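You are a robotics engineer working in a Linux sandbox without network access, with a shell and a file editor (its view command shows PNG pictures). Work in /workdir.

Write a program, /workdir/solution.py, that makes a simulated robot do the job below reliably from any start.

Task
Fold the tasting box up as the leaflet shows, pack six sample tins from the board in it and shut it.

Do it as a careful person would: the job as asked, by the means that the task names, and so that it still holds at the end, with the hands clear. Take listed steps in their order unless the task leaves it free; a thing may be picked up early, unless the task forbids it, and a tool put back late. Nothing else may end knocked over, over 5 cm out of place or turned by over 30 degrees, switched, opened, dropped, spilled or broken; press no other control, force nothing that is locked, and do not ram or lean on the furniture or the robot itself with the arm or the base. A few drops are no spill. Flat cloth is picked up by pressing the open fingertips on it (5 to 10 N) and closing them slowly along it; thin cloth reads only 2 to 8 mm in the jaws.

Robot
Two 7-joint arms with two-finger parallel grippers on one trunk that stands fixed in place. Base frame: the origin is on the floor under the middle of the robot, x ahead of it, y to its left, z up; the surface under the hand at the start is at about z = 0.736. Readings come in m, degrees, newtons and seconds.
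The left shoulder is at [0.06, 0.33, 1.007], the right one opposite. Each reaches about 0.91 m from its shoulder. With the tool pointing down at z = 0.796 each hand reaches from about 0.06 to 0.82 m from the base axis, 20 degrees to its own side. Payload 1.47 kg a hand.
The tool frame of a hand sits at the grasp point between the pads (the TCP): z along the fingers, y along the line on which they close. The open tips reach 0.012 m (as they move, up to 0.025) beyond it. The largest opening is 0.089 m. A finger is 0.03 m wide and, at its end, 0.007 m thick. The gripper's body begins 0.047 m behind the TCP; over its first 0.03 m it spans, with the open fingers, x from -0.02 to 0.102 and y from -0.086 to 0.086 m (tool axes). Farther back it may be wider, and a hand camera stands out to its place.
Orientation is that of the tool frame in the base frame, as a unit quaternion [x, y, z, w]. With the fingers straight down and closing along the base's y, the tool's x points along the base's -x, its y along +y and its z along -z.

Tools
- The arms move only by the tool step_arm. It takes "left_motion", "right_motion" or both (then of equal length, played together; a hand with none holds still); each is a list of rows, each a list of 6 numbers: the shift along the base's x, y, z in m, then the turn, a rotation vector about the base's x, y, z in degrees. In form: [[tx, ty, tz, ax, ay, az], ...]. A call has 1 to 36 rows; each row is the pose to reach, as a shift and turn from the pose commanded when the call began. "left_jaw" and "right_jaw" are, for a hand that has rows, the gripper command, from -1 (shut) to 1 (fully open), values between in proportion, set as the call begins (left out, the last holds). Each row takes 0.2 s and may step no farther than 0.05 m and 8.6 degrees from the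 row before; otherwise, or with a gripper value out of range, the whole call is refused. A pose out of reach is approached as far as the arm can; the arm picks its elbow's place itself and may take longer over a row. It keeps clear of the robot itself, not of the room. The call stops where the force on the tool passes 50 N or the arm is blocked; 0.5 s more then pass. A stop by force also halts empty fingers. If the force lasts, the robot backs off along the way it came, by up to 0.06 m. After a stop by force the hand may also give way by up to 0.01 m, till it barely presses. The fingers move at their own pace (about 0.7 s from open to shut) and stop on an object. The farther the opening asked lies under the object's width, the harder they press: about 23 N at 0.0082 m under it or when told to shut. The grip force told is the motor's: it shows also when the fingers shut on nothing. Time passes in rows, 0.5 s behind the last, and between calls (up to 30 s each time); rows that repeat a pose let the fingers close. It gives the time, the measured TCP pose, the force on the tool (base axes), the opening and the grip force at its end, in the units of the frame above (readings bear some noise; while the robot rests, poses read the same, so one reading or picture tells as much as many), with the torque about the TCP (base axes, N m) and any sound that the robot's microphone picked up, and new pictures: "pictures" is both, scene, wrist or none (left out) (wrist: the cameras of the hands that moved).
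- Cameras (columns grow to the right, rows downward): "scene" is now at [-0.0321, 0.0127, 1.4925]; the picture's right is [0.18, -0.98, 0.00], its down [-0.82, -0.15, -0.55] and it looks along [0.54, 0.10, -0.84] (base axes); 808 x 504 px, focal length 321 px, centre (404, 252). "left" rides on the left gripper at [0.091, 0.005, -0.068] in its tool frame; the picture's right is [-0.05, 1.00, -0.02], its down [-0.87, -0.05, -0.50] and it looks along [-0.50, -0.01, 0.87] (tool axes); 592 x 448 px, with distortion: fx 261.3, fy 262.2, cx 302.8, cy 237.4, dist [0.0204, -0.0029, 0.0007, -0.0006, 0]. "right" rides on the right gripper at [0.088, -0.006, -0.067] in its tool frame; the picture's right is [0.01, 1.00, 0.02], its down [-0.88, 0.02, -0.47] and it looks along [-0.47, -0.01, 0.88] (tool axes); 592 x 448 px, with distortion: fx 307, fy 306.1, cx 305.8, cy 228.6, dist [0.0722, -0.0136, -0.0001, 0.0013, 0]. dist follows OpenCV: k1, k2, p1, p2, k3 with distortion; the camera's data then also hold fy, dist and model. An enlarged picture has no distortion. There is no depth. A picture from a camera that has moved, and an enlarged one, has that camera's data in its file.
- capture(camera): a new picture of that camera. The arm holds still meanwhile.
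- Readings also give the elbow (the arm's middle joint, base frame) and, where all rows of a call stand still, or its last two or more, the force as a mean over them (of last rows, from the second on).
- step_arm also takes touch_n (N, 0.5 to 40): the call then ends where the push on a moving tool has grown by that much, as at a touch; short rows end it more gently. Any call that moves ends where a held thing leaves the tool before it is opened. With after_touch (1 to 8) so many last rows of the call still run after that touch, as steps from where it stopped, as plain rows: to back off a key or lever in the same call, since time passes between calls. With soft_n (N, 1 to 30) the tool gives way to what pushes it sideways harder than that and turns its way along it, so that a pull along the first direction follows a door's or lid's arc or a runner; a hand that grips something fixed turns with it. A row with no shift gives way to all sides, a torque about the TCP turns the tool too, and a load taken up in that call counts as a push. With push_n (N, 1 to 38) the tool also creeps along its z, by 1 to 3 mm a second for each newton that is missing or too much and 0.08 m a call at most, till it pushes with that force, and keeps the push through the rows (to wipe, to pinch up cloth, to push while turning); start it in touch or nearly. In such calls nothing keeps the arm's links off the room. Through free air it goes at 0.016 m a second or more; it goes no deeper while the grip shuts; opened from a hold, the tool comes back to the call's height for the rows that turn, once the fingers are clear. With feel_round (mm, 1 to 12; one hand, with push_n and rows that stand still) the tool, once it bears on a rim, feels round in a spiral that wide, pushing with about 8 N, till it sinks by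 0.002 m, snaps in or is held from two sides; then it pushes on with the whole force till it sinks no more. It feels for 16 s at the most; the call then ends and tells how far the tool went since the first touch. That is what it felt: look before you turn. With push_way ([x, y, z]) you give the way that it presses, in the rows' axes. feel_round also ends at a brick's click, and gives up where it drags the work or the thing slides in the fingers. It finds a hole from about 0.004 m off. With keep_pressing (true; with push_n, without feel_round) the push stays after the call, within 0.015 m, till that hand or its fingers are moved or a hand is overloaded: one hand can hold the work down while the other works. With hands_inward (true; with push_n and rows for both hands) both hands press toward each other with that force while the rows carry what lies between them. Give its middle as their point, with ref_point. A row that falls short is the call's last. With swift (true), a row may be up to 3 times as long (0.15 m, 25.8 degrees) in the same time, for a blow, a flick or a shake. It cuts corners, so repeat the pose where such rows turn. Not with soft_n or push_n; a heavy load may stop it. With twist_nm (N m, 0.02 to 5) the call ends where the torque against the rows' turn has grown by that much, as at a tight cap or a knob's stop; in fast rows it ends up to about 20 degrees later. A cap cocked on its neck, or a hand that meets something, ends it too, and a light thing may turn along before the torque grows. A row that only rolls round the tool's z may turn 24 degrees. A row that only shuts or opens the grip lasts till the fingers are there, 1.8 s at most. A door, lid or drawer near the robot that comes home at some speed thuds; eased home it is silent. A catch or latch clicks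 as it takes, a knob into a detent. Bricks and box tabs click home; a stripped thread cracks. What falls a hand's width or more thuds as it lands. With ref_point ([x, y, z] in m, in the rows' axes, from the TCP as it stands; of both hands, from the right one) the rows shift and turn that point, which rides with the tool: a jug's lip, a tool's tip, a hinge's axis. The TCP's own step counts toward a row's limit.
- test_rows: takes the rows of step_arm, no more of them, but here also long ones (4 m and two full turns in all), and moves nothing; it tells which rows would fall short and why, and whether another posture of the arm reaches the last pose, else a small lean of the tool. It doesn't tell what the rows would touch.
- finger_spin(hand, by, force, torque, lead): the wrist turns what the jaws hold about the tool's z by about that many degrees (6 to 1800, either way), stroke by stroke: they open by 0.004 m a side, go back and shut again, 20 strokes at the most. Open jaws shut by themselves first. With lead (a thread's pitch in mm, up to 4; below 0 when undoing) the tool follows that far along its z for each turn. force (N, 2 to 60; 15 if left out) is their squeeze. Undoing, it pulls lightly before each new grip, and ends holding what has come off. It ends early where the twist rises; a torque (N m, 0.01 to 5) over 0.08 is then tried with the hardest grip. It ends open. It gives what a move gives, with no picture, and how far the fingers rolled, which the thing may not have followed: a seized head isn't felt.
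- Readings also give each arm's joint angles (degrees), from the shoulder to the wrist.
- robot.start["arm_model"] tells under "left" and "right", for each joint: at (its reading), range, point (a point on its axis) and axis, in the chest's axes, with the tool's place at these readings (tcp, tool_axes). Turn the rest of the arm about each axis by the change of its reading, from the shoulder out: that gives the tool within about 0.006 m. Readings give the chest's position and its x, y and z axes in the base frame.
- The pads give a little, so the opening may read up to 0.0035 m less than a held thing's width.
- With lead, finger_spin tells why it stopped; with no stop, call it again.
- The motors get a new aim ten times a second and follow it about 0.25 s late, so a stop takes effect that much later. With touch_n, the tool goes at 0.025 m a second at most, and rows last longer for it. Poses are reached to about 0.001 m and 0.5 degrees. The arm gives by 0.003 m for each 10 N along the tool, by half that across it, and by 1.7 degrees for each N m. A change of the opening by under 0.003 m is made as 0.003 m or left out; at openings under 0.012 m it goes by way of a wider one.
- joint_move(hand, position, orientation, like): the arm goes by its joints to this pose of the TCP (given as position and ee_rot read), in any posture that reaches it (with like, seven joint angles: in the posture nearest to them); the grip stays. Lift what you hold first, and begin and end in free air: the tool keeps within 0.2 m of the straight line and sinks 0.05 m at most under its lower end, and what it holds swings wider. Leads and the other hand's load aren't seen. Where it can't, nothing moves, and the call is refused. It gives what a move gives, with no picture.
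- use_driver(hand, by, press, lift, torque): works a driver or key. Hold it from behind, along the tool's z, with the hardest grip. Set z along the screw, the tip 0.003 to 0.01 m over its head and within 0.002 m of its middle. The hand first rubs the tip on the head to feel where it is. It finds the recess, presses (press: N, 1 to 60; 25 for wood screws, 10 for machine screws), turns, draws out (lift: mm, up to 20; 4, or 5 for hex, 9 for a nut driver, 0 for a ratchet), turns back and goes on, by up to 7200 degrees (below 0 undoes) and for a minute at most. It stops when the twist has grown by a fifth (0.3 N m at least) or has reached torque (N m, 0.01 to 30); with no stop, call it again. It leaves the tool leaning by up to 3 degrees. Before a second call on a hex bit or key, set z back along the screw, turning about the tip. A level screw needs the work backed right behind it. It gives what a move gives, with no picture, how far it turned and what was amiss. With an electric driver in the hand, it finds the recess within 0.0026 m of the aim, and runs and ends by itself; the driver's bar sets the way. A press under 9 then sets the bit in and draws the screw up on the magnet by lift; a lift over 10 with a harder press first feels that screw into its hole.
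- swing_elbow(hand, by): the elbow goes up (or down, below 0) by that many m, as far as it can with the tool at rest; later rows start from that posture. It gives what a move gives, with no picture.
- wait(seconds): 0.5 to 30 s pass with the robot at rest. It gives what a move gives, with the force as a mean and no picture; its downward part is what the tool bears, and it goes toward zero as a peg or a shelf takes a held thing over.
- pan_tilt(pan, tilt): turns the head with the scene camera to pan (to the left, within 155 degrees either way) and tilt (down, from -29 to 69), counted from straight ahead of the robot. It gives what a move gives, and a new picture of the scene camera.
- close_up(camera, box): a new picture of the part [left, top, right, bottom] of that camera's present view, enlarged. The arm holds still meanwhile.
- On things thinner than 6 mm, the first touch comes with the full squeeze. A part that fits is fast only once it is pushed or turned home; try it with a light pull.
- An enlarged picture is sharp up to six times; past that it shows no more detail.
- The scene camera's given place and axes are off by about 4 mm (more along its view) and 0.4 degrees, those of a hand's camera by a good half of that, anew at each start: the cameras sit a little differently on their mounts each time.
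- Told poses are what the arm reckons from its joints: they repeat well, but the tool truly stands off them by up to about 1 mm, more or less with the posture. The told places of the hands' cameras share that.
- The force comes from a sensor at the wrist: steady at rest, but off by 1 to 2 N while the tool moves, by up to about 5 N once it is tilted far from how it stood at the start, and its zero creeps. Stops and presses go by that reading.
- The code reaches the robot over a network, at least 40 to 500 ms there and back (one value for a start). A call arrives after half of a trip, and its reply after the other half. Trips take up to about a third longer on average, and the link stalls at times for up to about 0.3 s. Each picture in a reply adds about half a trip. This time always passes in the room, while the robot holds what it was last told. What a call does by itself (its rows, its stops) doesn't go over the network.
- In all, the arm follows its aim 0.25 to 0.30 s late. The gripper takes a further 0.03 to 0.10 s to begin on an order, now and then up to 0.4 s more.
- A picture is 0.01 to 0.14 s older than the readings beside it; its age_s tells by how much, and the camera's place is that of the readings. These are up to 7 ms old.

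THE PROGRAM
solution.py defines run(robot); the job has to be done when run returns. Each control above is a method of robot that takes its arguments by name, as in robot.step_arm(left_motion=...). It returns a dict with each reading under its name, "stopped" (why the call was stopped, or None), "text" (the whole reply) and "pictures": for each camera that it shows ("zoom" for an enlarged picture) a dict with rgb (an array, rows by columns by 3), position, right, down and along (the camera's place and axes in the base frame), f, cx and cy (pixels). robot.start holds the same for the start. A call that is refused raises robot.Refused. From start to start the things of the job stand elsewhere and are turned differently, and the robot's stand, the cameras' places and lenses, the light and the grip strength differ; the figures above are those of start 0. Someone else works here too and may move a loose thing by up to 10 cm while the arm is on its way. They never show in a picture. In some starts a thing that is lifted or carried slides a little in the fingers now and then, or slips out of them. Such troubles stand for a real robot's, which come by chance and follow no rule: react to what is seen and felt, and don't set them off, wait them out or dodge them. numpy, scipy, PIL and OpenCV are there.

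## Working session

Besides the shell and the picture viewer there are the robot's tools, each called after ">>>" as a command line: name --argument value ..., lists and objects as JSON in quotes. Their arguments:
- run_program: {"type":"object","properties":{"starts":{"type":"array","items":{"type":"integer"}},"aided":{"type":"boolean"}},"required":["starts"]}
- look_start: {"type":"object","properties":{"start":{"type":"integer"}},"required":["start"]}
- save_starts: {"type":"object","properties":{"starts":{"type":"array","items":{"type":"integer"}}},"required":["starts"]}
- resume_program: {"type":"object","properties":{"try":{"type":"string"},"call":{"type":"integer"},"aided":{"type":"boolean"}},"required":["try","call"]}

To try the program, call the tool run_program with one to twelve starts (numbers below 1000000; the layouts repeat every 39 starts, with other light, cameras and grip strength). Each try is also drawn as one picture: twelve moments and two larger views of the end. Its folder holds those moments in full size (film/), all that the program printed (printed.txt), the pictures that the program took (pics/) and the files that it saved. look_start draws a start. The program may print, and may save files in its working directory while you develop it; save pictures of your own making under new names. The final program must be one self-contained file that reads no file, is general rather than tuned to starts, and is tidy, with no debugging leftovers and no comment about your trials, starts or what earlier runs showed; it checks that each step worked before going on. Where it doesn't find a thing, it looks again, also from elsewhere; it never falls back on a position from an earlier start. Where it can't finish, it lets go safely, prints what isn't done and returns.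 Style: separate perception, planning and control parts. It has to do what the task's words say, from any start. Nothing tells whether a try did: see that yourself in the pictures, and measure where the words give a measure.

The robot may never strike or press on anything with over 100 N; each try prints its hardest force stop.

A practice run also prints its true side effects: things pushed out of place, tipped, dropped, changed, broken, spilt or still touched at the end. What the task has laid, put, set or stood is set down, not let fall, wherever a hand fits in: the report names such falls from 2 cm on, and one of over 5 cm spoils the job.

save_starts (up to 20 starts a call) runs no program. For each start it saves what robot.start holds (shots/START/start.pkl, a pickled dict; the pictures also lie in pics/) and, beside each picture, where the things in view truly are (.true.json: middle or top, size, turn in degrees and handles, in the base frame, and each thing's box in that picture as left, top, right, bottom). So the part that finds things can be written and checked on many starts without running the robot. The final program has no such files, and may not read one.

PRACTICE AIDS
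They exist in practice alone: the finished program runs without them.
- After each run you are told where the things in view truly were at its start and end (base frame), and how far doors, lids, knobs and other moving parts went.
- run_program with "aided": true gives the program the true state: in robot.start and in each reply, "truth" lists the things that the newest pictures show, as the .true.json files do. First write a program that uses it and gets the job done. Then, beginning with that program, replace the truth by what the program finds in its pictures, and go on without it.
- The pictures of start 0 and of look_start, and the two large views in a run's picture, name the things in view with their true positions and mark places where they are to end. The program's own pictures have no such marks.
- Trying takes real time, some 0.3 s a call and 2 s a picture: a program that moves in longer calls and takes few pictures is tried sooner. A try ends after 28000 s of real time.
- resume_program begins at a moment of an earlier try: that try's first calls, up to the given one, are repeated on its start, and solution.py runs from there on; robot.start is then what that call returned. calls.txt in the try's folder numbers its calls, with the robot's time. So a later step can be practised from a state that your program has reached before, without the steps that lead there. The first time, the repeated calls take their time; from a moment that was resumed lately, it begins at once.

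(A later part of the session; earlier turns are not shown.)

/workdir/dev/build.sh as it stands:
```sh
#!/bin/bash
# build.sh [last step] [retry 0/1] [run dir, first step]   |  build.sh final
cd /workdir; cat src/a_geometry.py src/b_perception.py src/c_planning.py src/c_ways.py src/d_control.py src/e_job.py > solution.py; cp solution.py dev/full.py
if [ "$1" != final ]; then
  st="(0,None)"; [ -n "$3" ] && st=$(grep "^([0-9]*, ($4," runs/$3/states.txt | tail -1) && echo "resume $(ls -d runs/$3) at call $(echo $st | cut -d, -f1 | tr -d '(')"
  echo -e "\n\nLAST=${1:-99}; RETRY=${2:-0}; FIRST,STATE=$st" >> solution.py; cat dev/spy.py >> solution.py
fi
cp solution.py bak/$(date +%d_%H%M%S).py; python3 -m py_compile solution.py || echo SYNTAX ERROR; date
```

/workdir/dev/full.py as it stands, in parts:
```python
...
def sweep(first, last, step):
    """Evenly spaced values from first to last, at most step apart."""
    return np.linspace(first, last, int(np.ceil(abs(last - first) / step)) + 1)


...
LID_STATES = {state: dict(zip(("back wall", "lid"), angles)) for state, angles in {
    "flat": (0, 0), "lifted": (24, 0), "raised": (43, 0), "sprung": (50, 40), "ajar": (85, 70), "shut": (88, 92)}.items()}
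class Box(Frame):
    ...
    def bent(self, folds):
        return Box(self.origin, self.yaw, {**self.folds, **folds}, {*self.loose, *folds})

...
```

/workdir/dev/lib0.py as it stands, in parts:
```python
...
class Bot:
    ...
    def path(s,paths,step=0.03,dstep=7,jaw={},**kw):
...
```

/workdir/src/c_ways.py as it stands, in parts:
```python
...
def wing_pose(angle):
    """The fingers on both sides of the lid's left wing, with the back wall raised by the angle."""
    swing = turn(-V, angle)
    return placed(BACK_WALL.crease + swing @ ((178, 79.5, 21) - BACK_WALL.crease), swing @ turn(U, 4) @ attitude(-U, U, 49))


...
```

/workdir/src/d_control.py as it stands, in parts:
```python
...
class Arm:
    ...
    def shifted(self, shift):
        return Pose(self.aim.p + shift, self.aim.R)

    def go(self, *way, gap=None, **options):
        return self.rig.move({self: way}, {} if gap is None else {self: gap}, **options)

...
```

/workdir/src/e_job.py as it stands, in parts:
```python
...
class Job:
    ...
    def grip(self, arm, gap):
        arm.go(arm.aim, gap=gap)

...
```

```bash
cd /workdir && cat src/e_job.py
```

```text
# ======================================================================================
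# Control: the job
# ======================================================================================

class Job:
    """The steps of the job. The box lies with its lid to the left, and its front toward the tins."""

    GAZES = ((18, 53), (0, 48), (35, 58))

    def __init__(self, robot):
        self.robot, self.rig = robot, Rig(robot)
        self.left, self.right = self.rig.arms
        self.eyes = Eyes(robot, self.rig.solids)
        self.box = Box((500, 150, 738), 90)
        self.gaze = self.holding = self.anchor = None

    # ---- moving in the box frame

    def go(self, arm, *way, **options):
        """Move through poses of the box frame; a stop on the way is a failure unless a touch was sought."""
        stopped = arm.go(*[self.box.pose(pose) for pose in way], **options)
        if stopped and "touch_n" not in options:
            raise Failure(f"the {arm.name} hand was stopped: {stopped}")
        return stopped

    def hover(self, arm, pose, gap=None, height=105):
        arm.travel(self.box.pose(pose), self.box.level + height, gap)

    def approach(self, arm, pose, gap, height=105):
        """Come down on a pose from above, after a last look at the box."""
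        self.hover(arm, pose, gap, height)
        self.relocate(strictly=self.holding is None)
        self.go(arm, raised(pose, 4), pose, step=12)

    def grip(self, arm, gap):
        arm.go(arm.aim, gap=gap)

    def force(self, arm):
        return arm.force @ self.box.R

    def stand_by(self, arm):
        if self.holding and self.holding[0] is arm:
            self.holding = None
        self.hover(arm, standby_pose(self.box, arm.side))

    def note_hold(self, arm, *spot):
        self.holding, self.anchor = (arm, *spot), arm.pose.p

    def hold(self, arm, u, v, lean=35):
        """Pin the card to the table with shut fingers."""
        if self.holding != (arm, u, v):
            self.stand_by(self.rig.other(arm))
            self.holding = None
            self.approach(arm, hold_pose(arm.side, u, v, lean), 0)
            self.note_hold(arm, u, v)
            arm.go(*[arm.aim] * 5, push_n=34, soft_n=1, keep_pressing=True, push_way=[0, 0, -1])
            arm.aim = arm.pose
            self.relocate(strictly=True)

    def let_go(self):
        """Open what is pinched and lift both hands off, the one that holds the box last."""
        last = self.holding[0] if self.holding else self.right
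        for arm in (self.rig.other(last), last):
            if 1.5 < arm.gap < 19:
                self.grip(arm, arm.gap + 20)
            arm.rise(self.box.level + 125)
        self.holding = None

    def park(self, *arms):
        for arm in arms:
            arm.park(self.box.level + 170)

    # ---- looking

    def survey(self):
        """With the hands out of the way, map the table and find the box on it."""
        self.let_go()
        self.park(*self.rig.arms)
        for gaze in self.GAZES:
            if gaze != self.gaze:
                self.robot.pan_tilt(pan=gaze[0], tilt=gaze[1])
                self.gaze = gaze
            try:
                self.box = self.eyes.survey(self.box)
                return
            except Failure as trouble:
                print(f"{trouble}; looking again")
        raise Failure("the box was not found")

    def relocate(self, strictly=False):
        """Follow the box's small shifts. A hand that holds it tells most of them, as it goes along."""
        if self.holding:
            place = self.holding[0].pose.p
            self.box, self.anchor = self.box.moved(*(place - self.anchor)[:2], 0), place
        found = self.eyes.track(self.box, 6 if self.holding else 12)
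        if found is None and strictly:
            raise Failure("the box is not where it was")
        self.box = found or self.box

    def check_raised(self, name, least):
        self.box = self.eyes.best_fold(self.box, [{name: angle} for angle in range(0, 111, 5)])
        if self.box.folds[name] < least:
            raise Failure(f"the {name} stands at only {self.box.folds[name]} degrees")

    def look_down(self, arm, point, camera):
        """A picture by a hand's camera of the surroundings of a point of the box frame."""
        self.hover(arm, placed(point + 150 * Z, attitude(camera)), OPEN)
        self.rig.wait(0.5)
        return self.eyes.view(arm.name)

    def feel_table(self):
        """Find the table's height by a touch on the blank."""
        arm = self.right
        self.survey()
        pose = drag_pose(self.box, Grip(-1, (0, 0), True))
        self.approach(arm, raised(pose, 28), 0)
        if not self.go(arm, raised(pose, -25), touch_n=5):
            raise Failure("the table was not felt")
        arm.go(*[arm.aim] * 5, push_n=6, push_way=[0, 0, -1])
        arm.aim = arm.pose
        self.relocate(strictly=True)
        self.box = self.box.at(self.box.origin + Z * (arm.pose.p - self.box.pose(pose).p)[2], self.box.yaw)

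    def calibrate(self):
        """Look at the blank with all cameras, those of the hands from two opposite sides."""
        self.make_room(TRAY_WORK, (30, 40, 50, 60))
        views = [self.eyes.outline(self.box).view]
        for arm, u, way in ((self.left, 110, U), (self.right, -120, V)):
            views += [self.look_down(arm, u * U + 30 * camera, camera) for camera in (-way, way)]
            self.stand_by(arm)
        before = self.box
        self.relocate(strictly=True)
        if np.linalg.norm(self.box.origin - before.origin) > 2:
            raise Failure("the blank was moved")
        self.box = self.eyes.calibrate(before, views)

    # ---- placing the box

    def make_room(self, needs, slacks=(8, 11, 14, 18, 22, 30)):
        """Bring the box to where both hands can work on it."""
        for slack in slacks:
            self.survey()
            goal = better_place(self.box, needs, self.eyes.table, slack)
            if goal is None:
                return
            if self.box.has_tray:
                self.carry(goal)
            else:
                self.drag(goal)
        raise Failure("the box did not get to where it can be worked on")

    def drag(self, goal):
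        """Slide the blank under the fingertips of both hands."""
        slide = plan_drag(self.box, goal, self.eyes.table)
        grips = dict(zip((self.right, self.left), slide.grips))

        def move(frames, heights, step):
            ways = {arm: [frame.pose(raised(drag_pose(frame, grip), z)) for frame in frames]
                    for (arm, grip), z in zip(grips.items(), heights)}
            if self.rig.move(ways, step=step):
                raise Failure("the blank did not slide")

        for arm, grip in grips.items():
            self.hover(arm, drag_pose(self.box, grip), 0)
        self.relocate(strictly=True)
        move([self.box], (6, 6), 20)
        heights = np.array([-4.0, -4.0])
        stages = [([self.box], 3)] * 2 + [(slide.frames[k:k + 4], 20) for k in range(0, len(slide.frames), 4)]
        for frames, step in stages:
            move(frames, heights, step)
            heights -= [(15 - arm.force[2]) / 4 for arm in grips]
        self.rig.move({arm: [arm.shifted(np.clip(arm.aim.p - arm.pose.p, -10, 10) * (1, 1, 0))] for arm in grips})

    def pinch_front(self, v):
        self.approach(self.right, pinch_pose(v), 30)
        self.grip(self.right, 0)
        if not 4 < self.right.gap < 14:
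            raise Failure("the front wall is not between the fingers")
        self.note_hold(self.right)

    def carry(self, goal):
        """Slide the finished tray by its front wall."""
        slide = plan_slide(self.box, goal, [Grip(-1, (-66, 0), False)], self.eyes.table)
        self.pinch_front(0)
        self.right.go(*[frame.pose(pinch_pose(0)) for frame in slide.frames], laden=True)

    # ---- folding

    def lift_edge(self, arm, flap, top):
        """Press a finger pad on the cut edge of a flat flap, take it up by friction and let it spring back."""
        for squeeze, sink in ((12, 0.2), (14, 0.9), (16, 0.2)):
            self.approach(arm, edge_pose(flap, 0, -5, 5), EDGE_GAP)
            arm.aim, unloaded = arm.pose, self.force(arm)
            self.go(arm, edge_pose(flap, 0, -4, -1), step=3)
            height = self.box.where(arm.pose)[2] - edge_pose(flap, 0, 0, 0).p[2] - sink
            bite = [(0, -4), (0, -1), (0, 2), (0, 4), (0, 5), (2, 6), (4, 7), (7, 8)]
            self.go(arm, *[edge_pose(flap, angle, depth, height) for angle, depth in bite])
            depth = 8 + np.clip((squeeze - (self.force(arm) - unloaded) @ flap.out) / 1.4, -1, 5)
            self.go(arm, *[edge_pose(flap, angle, depth, height) for angle in sweep(8, 36, 5)])
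            if (self.force(arm) - unloaded) @ flap.out > 2:
                lack = np.clip((arm.aim.p - arm.pose.p)[2] + 2, 0, 4)
                way = [raised(edge_pose(flap, angle, depth, height), lack) for angle in (*sweep(40, top, 5), top, top)]
                self.go(arm, *way, raised(edge_pose(flap, top, -12, 0), 8))
                return
        raise Failure("the flap slips off the finger")

    def keep_bent(self, arm, pose, seconds):
        """A crease sets while it is held. The arm gives under the load, so it is sent on by what it lacks."""
        for _ in range(round(seconds / 1.5)):
            lack = np.clip(self.box.pose(pose).p - arm.pose.p, -5, 5)
            arm.go(*[arm.shifted(lack * (np.linalg.norm(arm.force) < 25))] * 4)

    def crease(self, name, flap, peak, dwell):
        """Lift a flap, and bend it so far over that it springs back to where it is wanted."""
        arm, way = self.left, bend_way(flap, peak)
        if self.box.folds[name] < 15:
            self.lift_edge(arm, flap, 52)
            self.box = self.box.bent({name: rest_angle(52)})
        else:
            self.hover(arm, way[0], HOOK_GAP)
        self.relocate()
        self.go(arm, *way, gap=HOOK_GAP, step=15)
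        self.keep_bent(arm, push_pose(flap, peak - 3, 4), dwell)
        self.go(arm, *ease_way(flap, peak))
        ears = [ear for ear, panel in PANELS.items() if panel.parent == name]
        self.box = self.box.bent({name: rest_angle(peak) + dwell, **dict.fromkeys(ears, -35)})
        self.stand_by(arm)
        self.relocate()
        self.check_raised(name, 45)

    def fold_side(self, sign):
        self.hold(self.right, -25, -45 * sign)
        self.crease(f"{SIDES[sign]} side", Flap(12, 86.5 * sign, sign * V, 48.2), 163, 6)

    def fold_ear(self, arm, sign, end, peak=163):
        """Swing an ear of an upright side in, far enough for it to stay at a right angle."""
        def way(*angles):
            return [ear_pose(sign, end, angle) for angle in angles]

        self.approach(arm, *way(-58), 0, 95)
        if self.go(arm, *way(*sweep(-45, 60, 13)), touch_n=8):
            raise Failure("the ear is stuck")
        self.go(arm, *way(*sweep(72, peak, 13), *[peak] * 5, *sweep(peak - 18, 76, 20)), raised(*way(76), 55))
        self.box = self.box.bent({f"{SIDES[sign]} {'back' if end > 0 else 'front'} ear": 88})

    def fold_back_ear(self, sign):
        self.hold(self.right, -25, 45)
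        self.fold_ear(self.left, sign, 1)

    def fold_front_ear(self, sign):
        self.hold(self.left, 45, 0)
        self.fold_ear(self.right, sign, -1)
        self.relocate()
        self.go(self.right, *nudge_way(sign))

    def fold_front_wall(self):
        arm, ways = self.right, front_up_way()
        self.hold(self.left, 45, 0)
        if self.box.folds["rim"] + self.box.folds["inner wall"] < 12:
            self.lift_edge(arm, Flap(-119.5, 0, -U, 49.5), 58)
            self.box = self.box.bent({"rim": 4, "inner wall": 15})
        else:
            self.hover(arm, ways[0][0], HOOK_GAP, 130)
        self.relocate()
        for way in ways:
            self.go(arm, *way, gap=HOOK_GAP, step=20)
        self.box = self.box.bent(FRONT_STATES["creased"])
        arm.rise(arm.aim.p[2] + 35)
        self.stand_by(arm)
        if self.front_state() == "flat":
            raise Failure("the front wall still lies flat")

    def front_state(self):
        self.box = self.eyes.best_fold(self.box, FRONT_STATES.values())
        return next(state for state, folds in FRONT_STATES.items() if folds.items() <= self.box.folds.items())

    def roll_front_wall(self, ways):
        """Roll the inner wall over the ears, let the rim's crease set, squeeze the wall home and wipe its tabs down."""
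        arm = self.right
        self.hover(arm, ways[0][0], ROLL_GAP, 135)
        for way in ways:
            self.go(arm, *way, step=15)
        self.go(arm, *[inner_pad_pose(-32, z, lean, LOCK_GAP) for z, lean in ((34, 8), (24, 0), (6, 0))], step=6, gap=LOCK_GAP)
        self.rig.wait(5)
        for _ in range(3):
            self.go(arm, *[inner_pad_pose(-59, 6, 0, 12)] * 3, step=4, gap=0)
            home = arm.gap < 13
            self.go(arm, *[inner_pad_pose(-60, 11, 0, 20)] * 2, gap=20)
            if home:
                self.go(arm, inner_pad_pose(-62, 10, 0, 20), inner_pad_pose(-62, 5, 0, 20), inner_pad_pose(-56, 5, 0, 20), step=1.5)
                self.go(arm, inner_pad_pose(-52, 7, 0, 32), gap=32)
                return
        raise Failure("the inner wall did not go home")

    def lock_front_wall(self):
        """Bring the inner wall down behind the front wall and press its tabs into their slots."""
        arm = self.right
        self.hold(self.left, 45, 0)
        state = self.front_state()
        if state != "down":
            self.relocate()
            self.roll_front_wall(reroll_ways() if state == "curled" else roll_ways())
        self.box = self.box.squared([*FRONT_STATES["down"], "left side", "right side", "left front ear", "right front ear"])
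        for v, z in ((FRONT_V, 43), (FRONT_V, 36), (47, 38), (-47, 38)):
            self.approach(arm, placed((-62, v, 56), attitude(-V)), 0, 90)
            self.go(arm, *[placed((-62, v, z), attitude(-V))] * 6, step=2)
            if self.rig.clicks >= 2:
                return
        self.stand_by(arm)
        self.front_state()
        raise Failure("the tabs did not click into their slots")

    def fold_wing(self, sign):
        self.hold(self.right, 150, -40 * sign, 26)
        self.crease(f"{SIDES[sign]} wing", Flap(197, 82.3 * sign, sign * V, 39.6), 162, 5)

    def fold_tuck(self):
        """The front flap is left standing out a little: its spring is what holds the lid shut."""
        self.hold(self.right, 150, 40, 26)
        self.crease("tuck", Flap(245, -25, U, 41), 143, 0)

    def raise_back_wall(self):
        """Lift the lid by a wing till a finger gets under it, then push the back wall upright."""
        arm = self.left
        self.holding = None
        self.pinch_front(-35)
        if self.box.folds["back wall"] < 15:
            self.approach(arm, wing_pose(0), 24)
            self.grip(arm, 0)
            self.go(arm, *[wing_pose(a) for a in (*sweep(0, 64, 7), *[64] * 14, *sweep(64, 28, 7))])
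            self.grip(arm, 24)
            arm.go(arm.shifted(-45 * arm.aim.R[:, 2]))
            self.box = self.box.bent(LID_STATES["lifted"])
        way = lid_up_way(92)
        self.hover(arm, way[0], 0, 170)
        self.relocate()
        self.go(arm, *way, step=30)
        self.rig.wait(4)
        self.go(arm, *way[::-1], step=30)
        self.box = self.box.bent(LID_STATES["raised"])
        self.stand_by(arm)
        self.check_raised("back wall", 30)
        self.let_go()

    # ---- packing

    def pack(self):
        """Fill the free places in the box, and look at it and the table again whenever something is amiss."""
        missed = []
        for _ in range(8):
            packed, loose = self.find_tins()
            if len(packed) == len(SLOTS):
                return
            if not loose:
                raise Failure(f"only {len(packed)} tins were found")
            loose.sort(key=lambda tin: (sum(apart(tin, place) < 20 for place in missed), apart(tin, self.box.origin)))
            while loose and len(packed) < len(SLOTS):
                tin = loose.pop(0)
                slot = free_slot(self.box, packed + loose)
                if not self.transfer(tin, slot, packed + loose):
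                    missed.append(tin)
                    break
                packed.append(self.box.world(slot))
        raise Failure("the tins did not all get into the box")

    def find_tins(self):
        """The tins that stand at their places in the box, and the others within reach."""
        self.park(self.left)
        inside = self.eyes.tins(self.box, self.box.origin, 110, self.look_down(self.right, 25 * U, -U))
        inside = [tin for tin in inside if self.box.holds(tin)]
        self.park(self.right)
        self.relocate(strictly=True)
        outside = [tin for tin in self.eyes.tins(self.box, np.array([540, -20]), np.array([300, 400]))
                   if not self.box.holds(tin) and reach_margin(tin[:2], self.right.side) > -30]
        strays = [tin for tin in inside if min(apart(tin, self.box.world(slot)) for slot in SLOTS) > 7]
        return [tin for tin in inside if not any(tin is stray for stray in strays)], strays + outside

    def transfer(self, tin, slot, others):
        """Move a tin to a place in the box. If it cannot get there, it is put back."""
        source, goal = self.pick(tin, others), tin_pose(slot, attitude(-U - V))
        if source is None:
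            return False
        try:
            if not self.bear(self.box.pose(goal)):
                return False
            self.relocate(strictly=True)
            return self.set_down(self.box.pose(goal))
        finally:
            if self.right.laden:
                self.set_down(source)

    def pick(self, tin, others):
        """Grip a tin after a close look at it. Gives the hand's pose there, or None."""
        arm, R = self.right, tin_attitude(tin, [*others, *self.box.world(WALL_SPOTS)])
        arm.travel(tin_pose(tin, R), self.box.level + 115, 56)
        rings = find_rings(self.eyes.view(arm.name), tin[:2] - 36, tin[:2] + 36, tin[2] + TIN_HEIGHT)
        if not rings:
            return None
        pose = tin_pose(np.append(rings[0], tin[2]), R)
        if not arm.go(raised(pose, 50), raised(pose, 26), step=12) and not arm.go(pose, touch_n=8):
            self.grip(arm, 0)
            if arm.laden:
                return pose
        self.grip(arm, 56)
        return None

    def bear(self, pose):
        """Carry the held tin to above a pose, just high enough to pass the walls. Tells whether it is still held."""
        arm, height = self.right, self.box.level + 88
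        arm.rise(height, laden=True)
        return arm.laden and not arm.go(*arm.swing(Pose(np.append(pose.p[:2], height), pose.R)), step=30, laden=True)

    def set_down(self, pose):
        arm = self.right
        if not self.bear(pose):
            return False
        arm.go(raised(pose, 26), step=12, laden=True)
        if not arm.laden:
            return False
        arm.go(raised(pose, -3), touch_n=4, laden=True)
        self.grip(arm, arm.gap + 8)
        return arm.pose.p[2] < pose.p[2] + 8

    # ---- shutting

    def shut(self):
        """The left hand swings the lid down while the right one steers its front flap in."""
        left, right = self.left, self.right
        self.approach(right, front_tip_pose(-68, 52), 0)
        self.go(right, front_tip_pose(-68, 44), step=4)
        self.note_hold(right)
        way = lid_up_way(90)
        self.hover(left, way[0], 0, 170)
        self.relocate()
        self.go(left, *way, step=30)
        self.go(left, lid_pose(90, 12, 65), *[lid_pose(90, a, 62 + a / 5, 49 - 0.27 * a) for a in sweep(15, 54, 6)], step=15)
        left.go(*[left.aim] * 3, gap=STRADDLE_GAP)
        self.go(left, straddle_pose(52, 6), straddle_pose(58, 4), straddle_pose(58), step=12)
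        self.box = self.box.bent({"back wall": 89, "lid": 58})
        self.go(right, front_tip_pose(-70, 56), front_tip_pose(-105, 60), front_tip_pose(-100, 118), tuck_pose(58, 30), step=15)
        self.go(right, *[tuck_pose(58, tuck) for tuck in sweep(40, 112, 10)])
        steps = [(61, 112), (64, 112), (67, 112), (70, 113), (72, 113), (74, 113), (76, 111), (78, 108)]
        self.rig.move({left: [self.box.pose(straddle_pose(lid)) for lid, _ in steps],
                       right: [self.box.pose(tuck_pose(lid, tuck)) for lid, tuck in steps]})
        self.go(right, front_tip_pose(-75, 58), front_tip_pose(-110, 62), step=10)
        self.go(left, *[straddle_pose(lid) for lid in sweep(80, 96, 2)])
        self.rig.wait(4)
        left.go(left.shifted(55 * Z), step=5)
        self.box = self.box.bent({**LID_STATES["shut"], "tuck": 88})
        self.let_go()
        self.park(left, right)
        self.rig.wait(3)
        self.check_raised("lid", 85)

    # ---- the whole

    def attempt(self, needs, step, *args):
        """Do a step; where it fails, free the hands, see to the box's place and try again."""
        for tries_left in (3, 2, 1, 0):
            try:
                if tries_left < 3 and needs:
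                    self.make_room(needs)
                return step(*args)
            except Failure as trouble:
                if not tries_left:
                    raise
                print(f"{trouble}; trying again")

    def steps(self):
        """The job's parts, each with its steps and the room that these need."""
        tray = [(None, self.feel_table), (None, self.calibrate), (None, self.make_room, TRAY_WORK),
                *[(TRAY_WORK, self.fold_side, sign) for sign in (1, -1)],
                *[(TRAY_WORK, self.fold_back_ear, sign) for sign in (-1, 1)],
                *[(TRAY_WORK, self.fold_front_ear, sign) for sign in (1, -1)],
                (TRAY_WORK, self.fold_front_wall), (TRAY_WORK, self.lock_front_wall)]
        lid = [(None, self.make_room, LID_WORK), *[(LID_WORK, self.fold_wing, sign) for sign in (1, -1)],
               (LID_WORK, self.fold_tuck), (LID_WORK, self.raise_back_wall)]
        return {"folding the box": tray + lid, "packing the tins": [(LID_WORK, self.pack)],
                "shutting the lid": [(LID_WORK, self.shut)]}


def run(robot):
    job = Job(robot)
    parts = job.steps()
    try:
        for part, steps in list(parts.items()):
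            for step in steps:
                job.attempt(*step)
            del parts[part]
        print("The box is folded, packed and shut.")
    except (Failure, robot.Refused) as trouble:
        print(f"Gave up: {trouble}. Not done: {', '.join(parts)}.")
        job.let_go()
```

```bash
cd /workdir && python3 - <<'E'
import sys
sys.path.insert(0,'dev'); from ed import *
sub('''            self.grip(arm, 0)
            self.go(arm, *[wing_pose(a) for a in (*sweep(0, 64, 7), *[64] * 14, *sweep(64, 28, 7))])
            self.grip(arm, 24)
            arm.go(arm.shifted(-45 * arm.aim.R[:, 2]))
            self.box = self.box.bent(LID_STATES["lifted"])
''','''            self.grip(arm, 0)
            self.box = self.box.bent(LID_STATES["lifted"])
            self.go(arm, *[wing_pose(a) for a in (*sweep(0, 64, 7), *[64] * 14, *sweep(64, 28, 7))])
            self.grip(arm, 24)
            arm.go(arm.shifted(-45 * arm.aim.R[:, 2]))
''')
E
dev/build.sh 99 1; cat dev/sum.sh dev/lg.sh
```

```text
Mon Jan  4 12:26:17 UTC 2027
#!/bin/bash
for d in /workdir/runs/$1_*; do echo == $(basename $d) JM $(grep -c JOINT $d/log.txt); grep -h "SAY\|reach\|stopped" $d/log.txt | grep -v "as much as was asked\|SAY [A-Za-z]*=" | sed 's/; the commanded.*//; s/(the readings.*//; s/  */ /g; s/approached as far as the arm can//; s/(1 is at the shoulder)//' | cut -c1-220 | awk '{k=$0; sub(/^[0-9]+ [0-9]+s/,"",k); gsub(/[-0-9.]+/,"",k); if(c[k]++<3) print}'; done
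#!/bin/bash
# lg.sh run first_step last_step : log without free-air lines
awk -v a=${2:-0} -v b=${3:-99} '/STEP/{s=$4} s>=a&&s<=b' /workdir/runs/$1/log.txt | python3 -c "
import sys,re
for l in sys.stdin:
    F=re.findall(r'F\[([^]]*)\]',l)
    if len(l.split())<3 or l.startswith((chr(32),chr(60))): continue
    if F and all(abs(float(x))<1.5 for x in F[0].split()) and (len(F)==1) and '=' not in l and '>' not in l: continue
    print(re.sub(r' +',' ',l.rstrip())[:190])"
```

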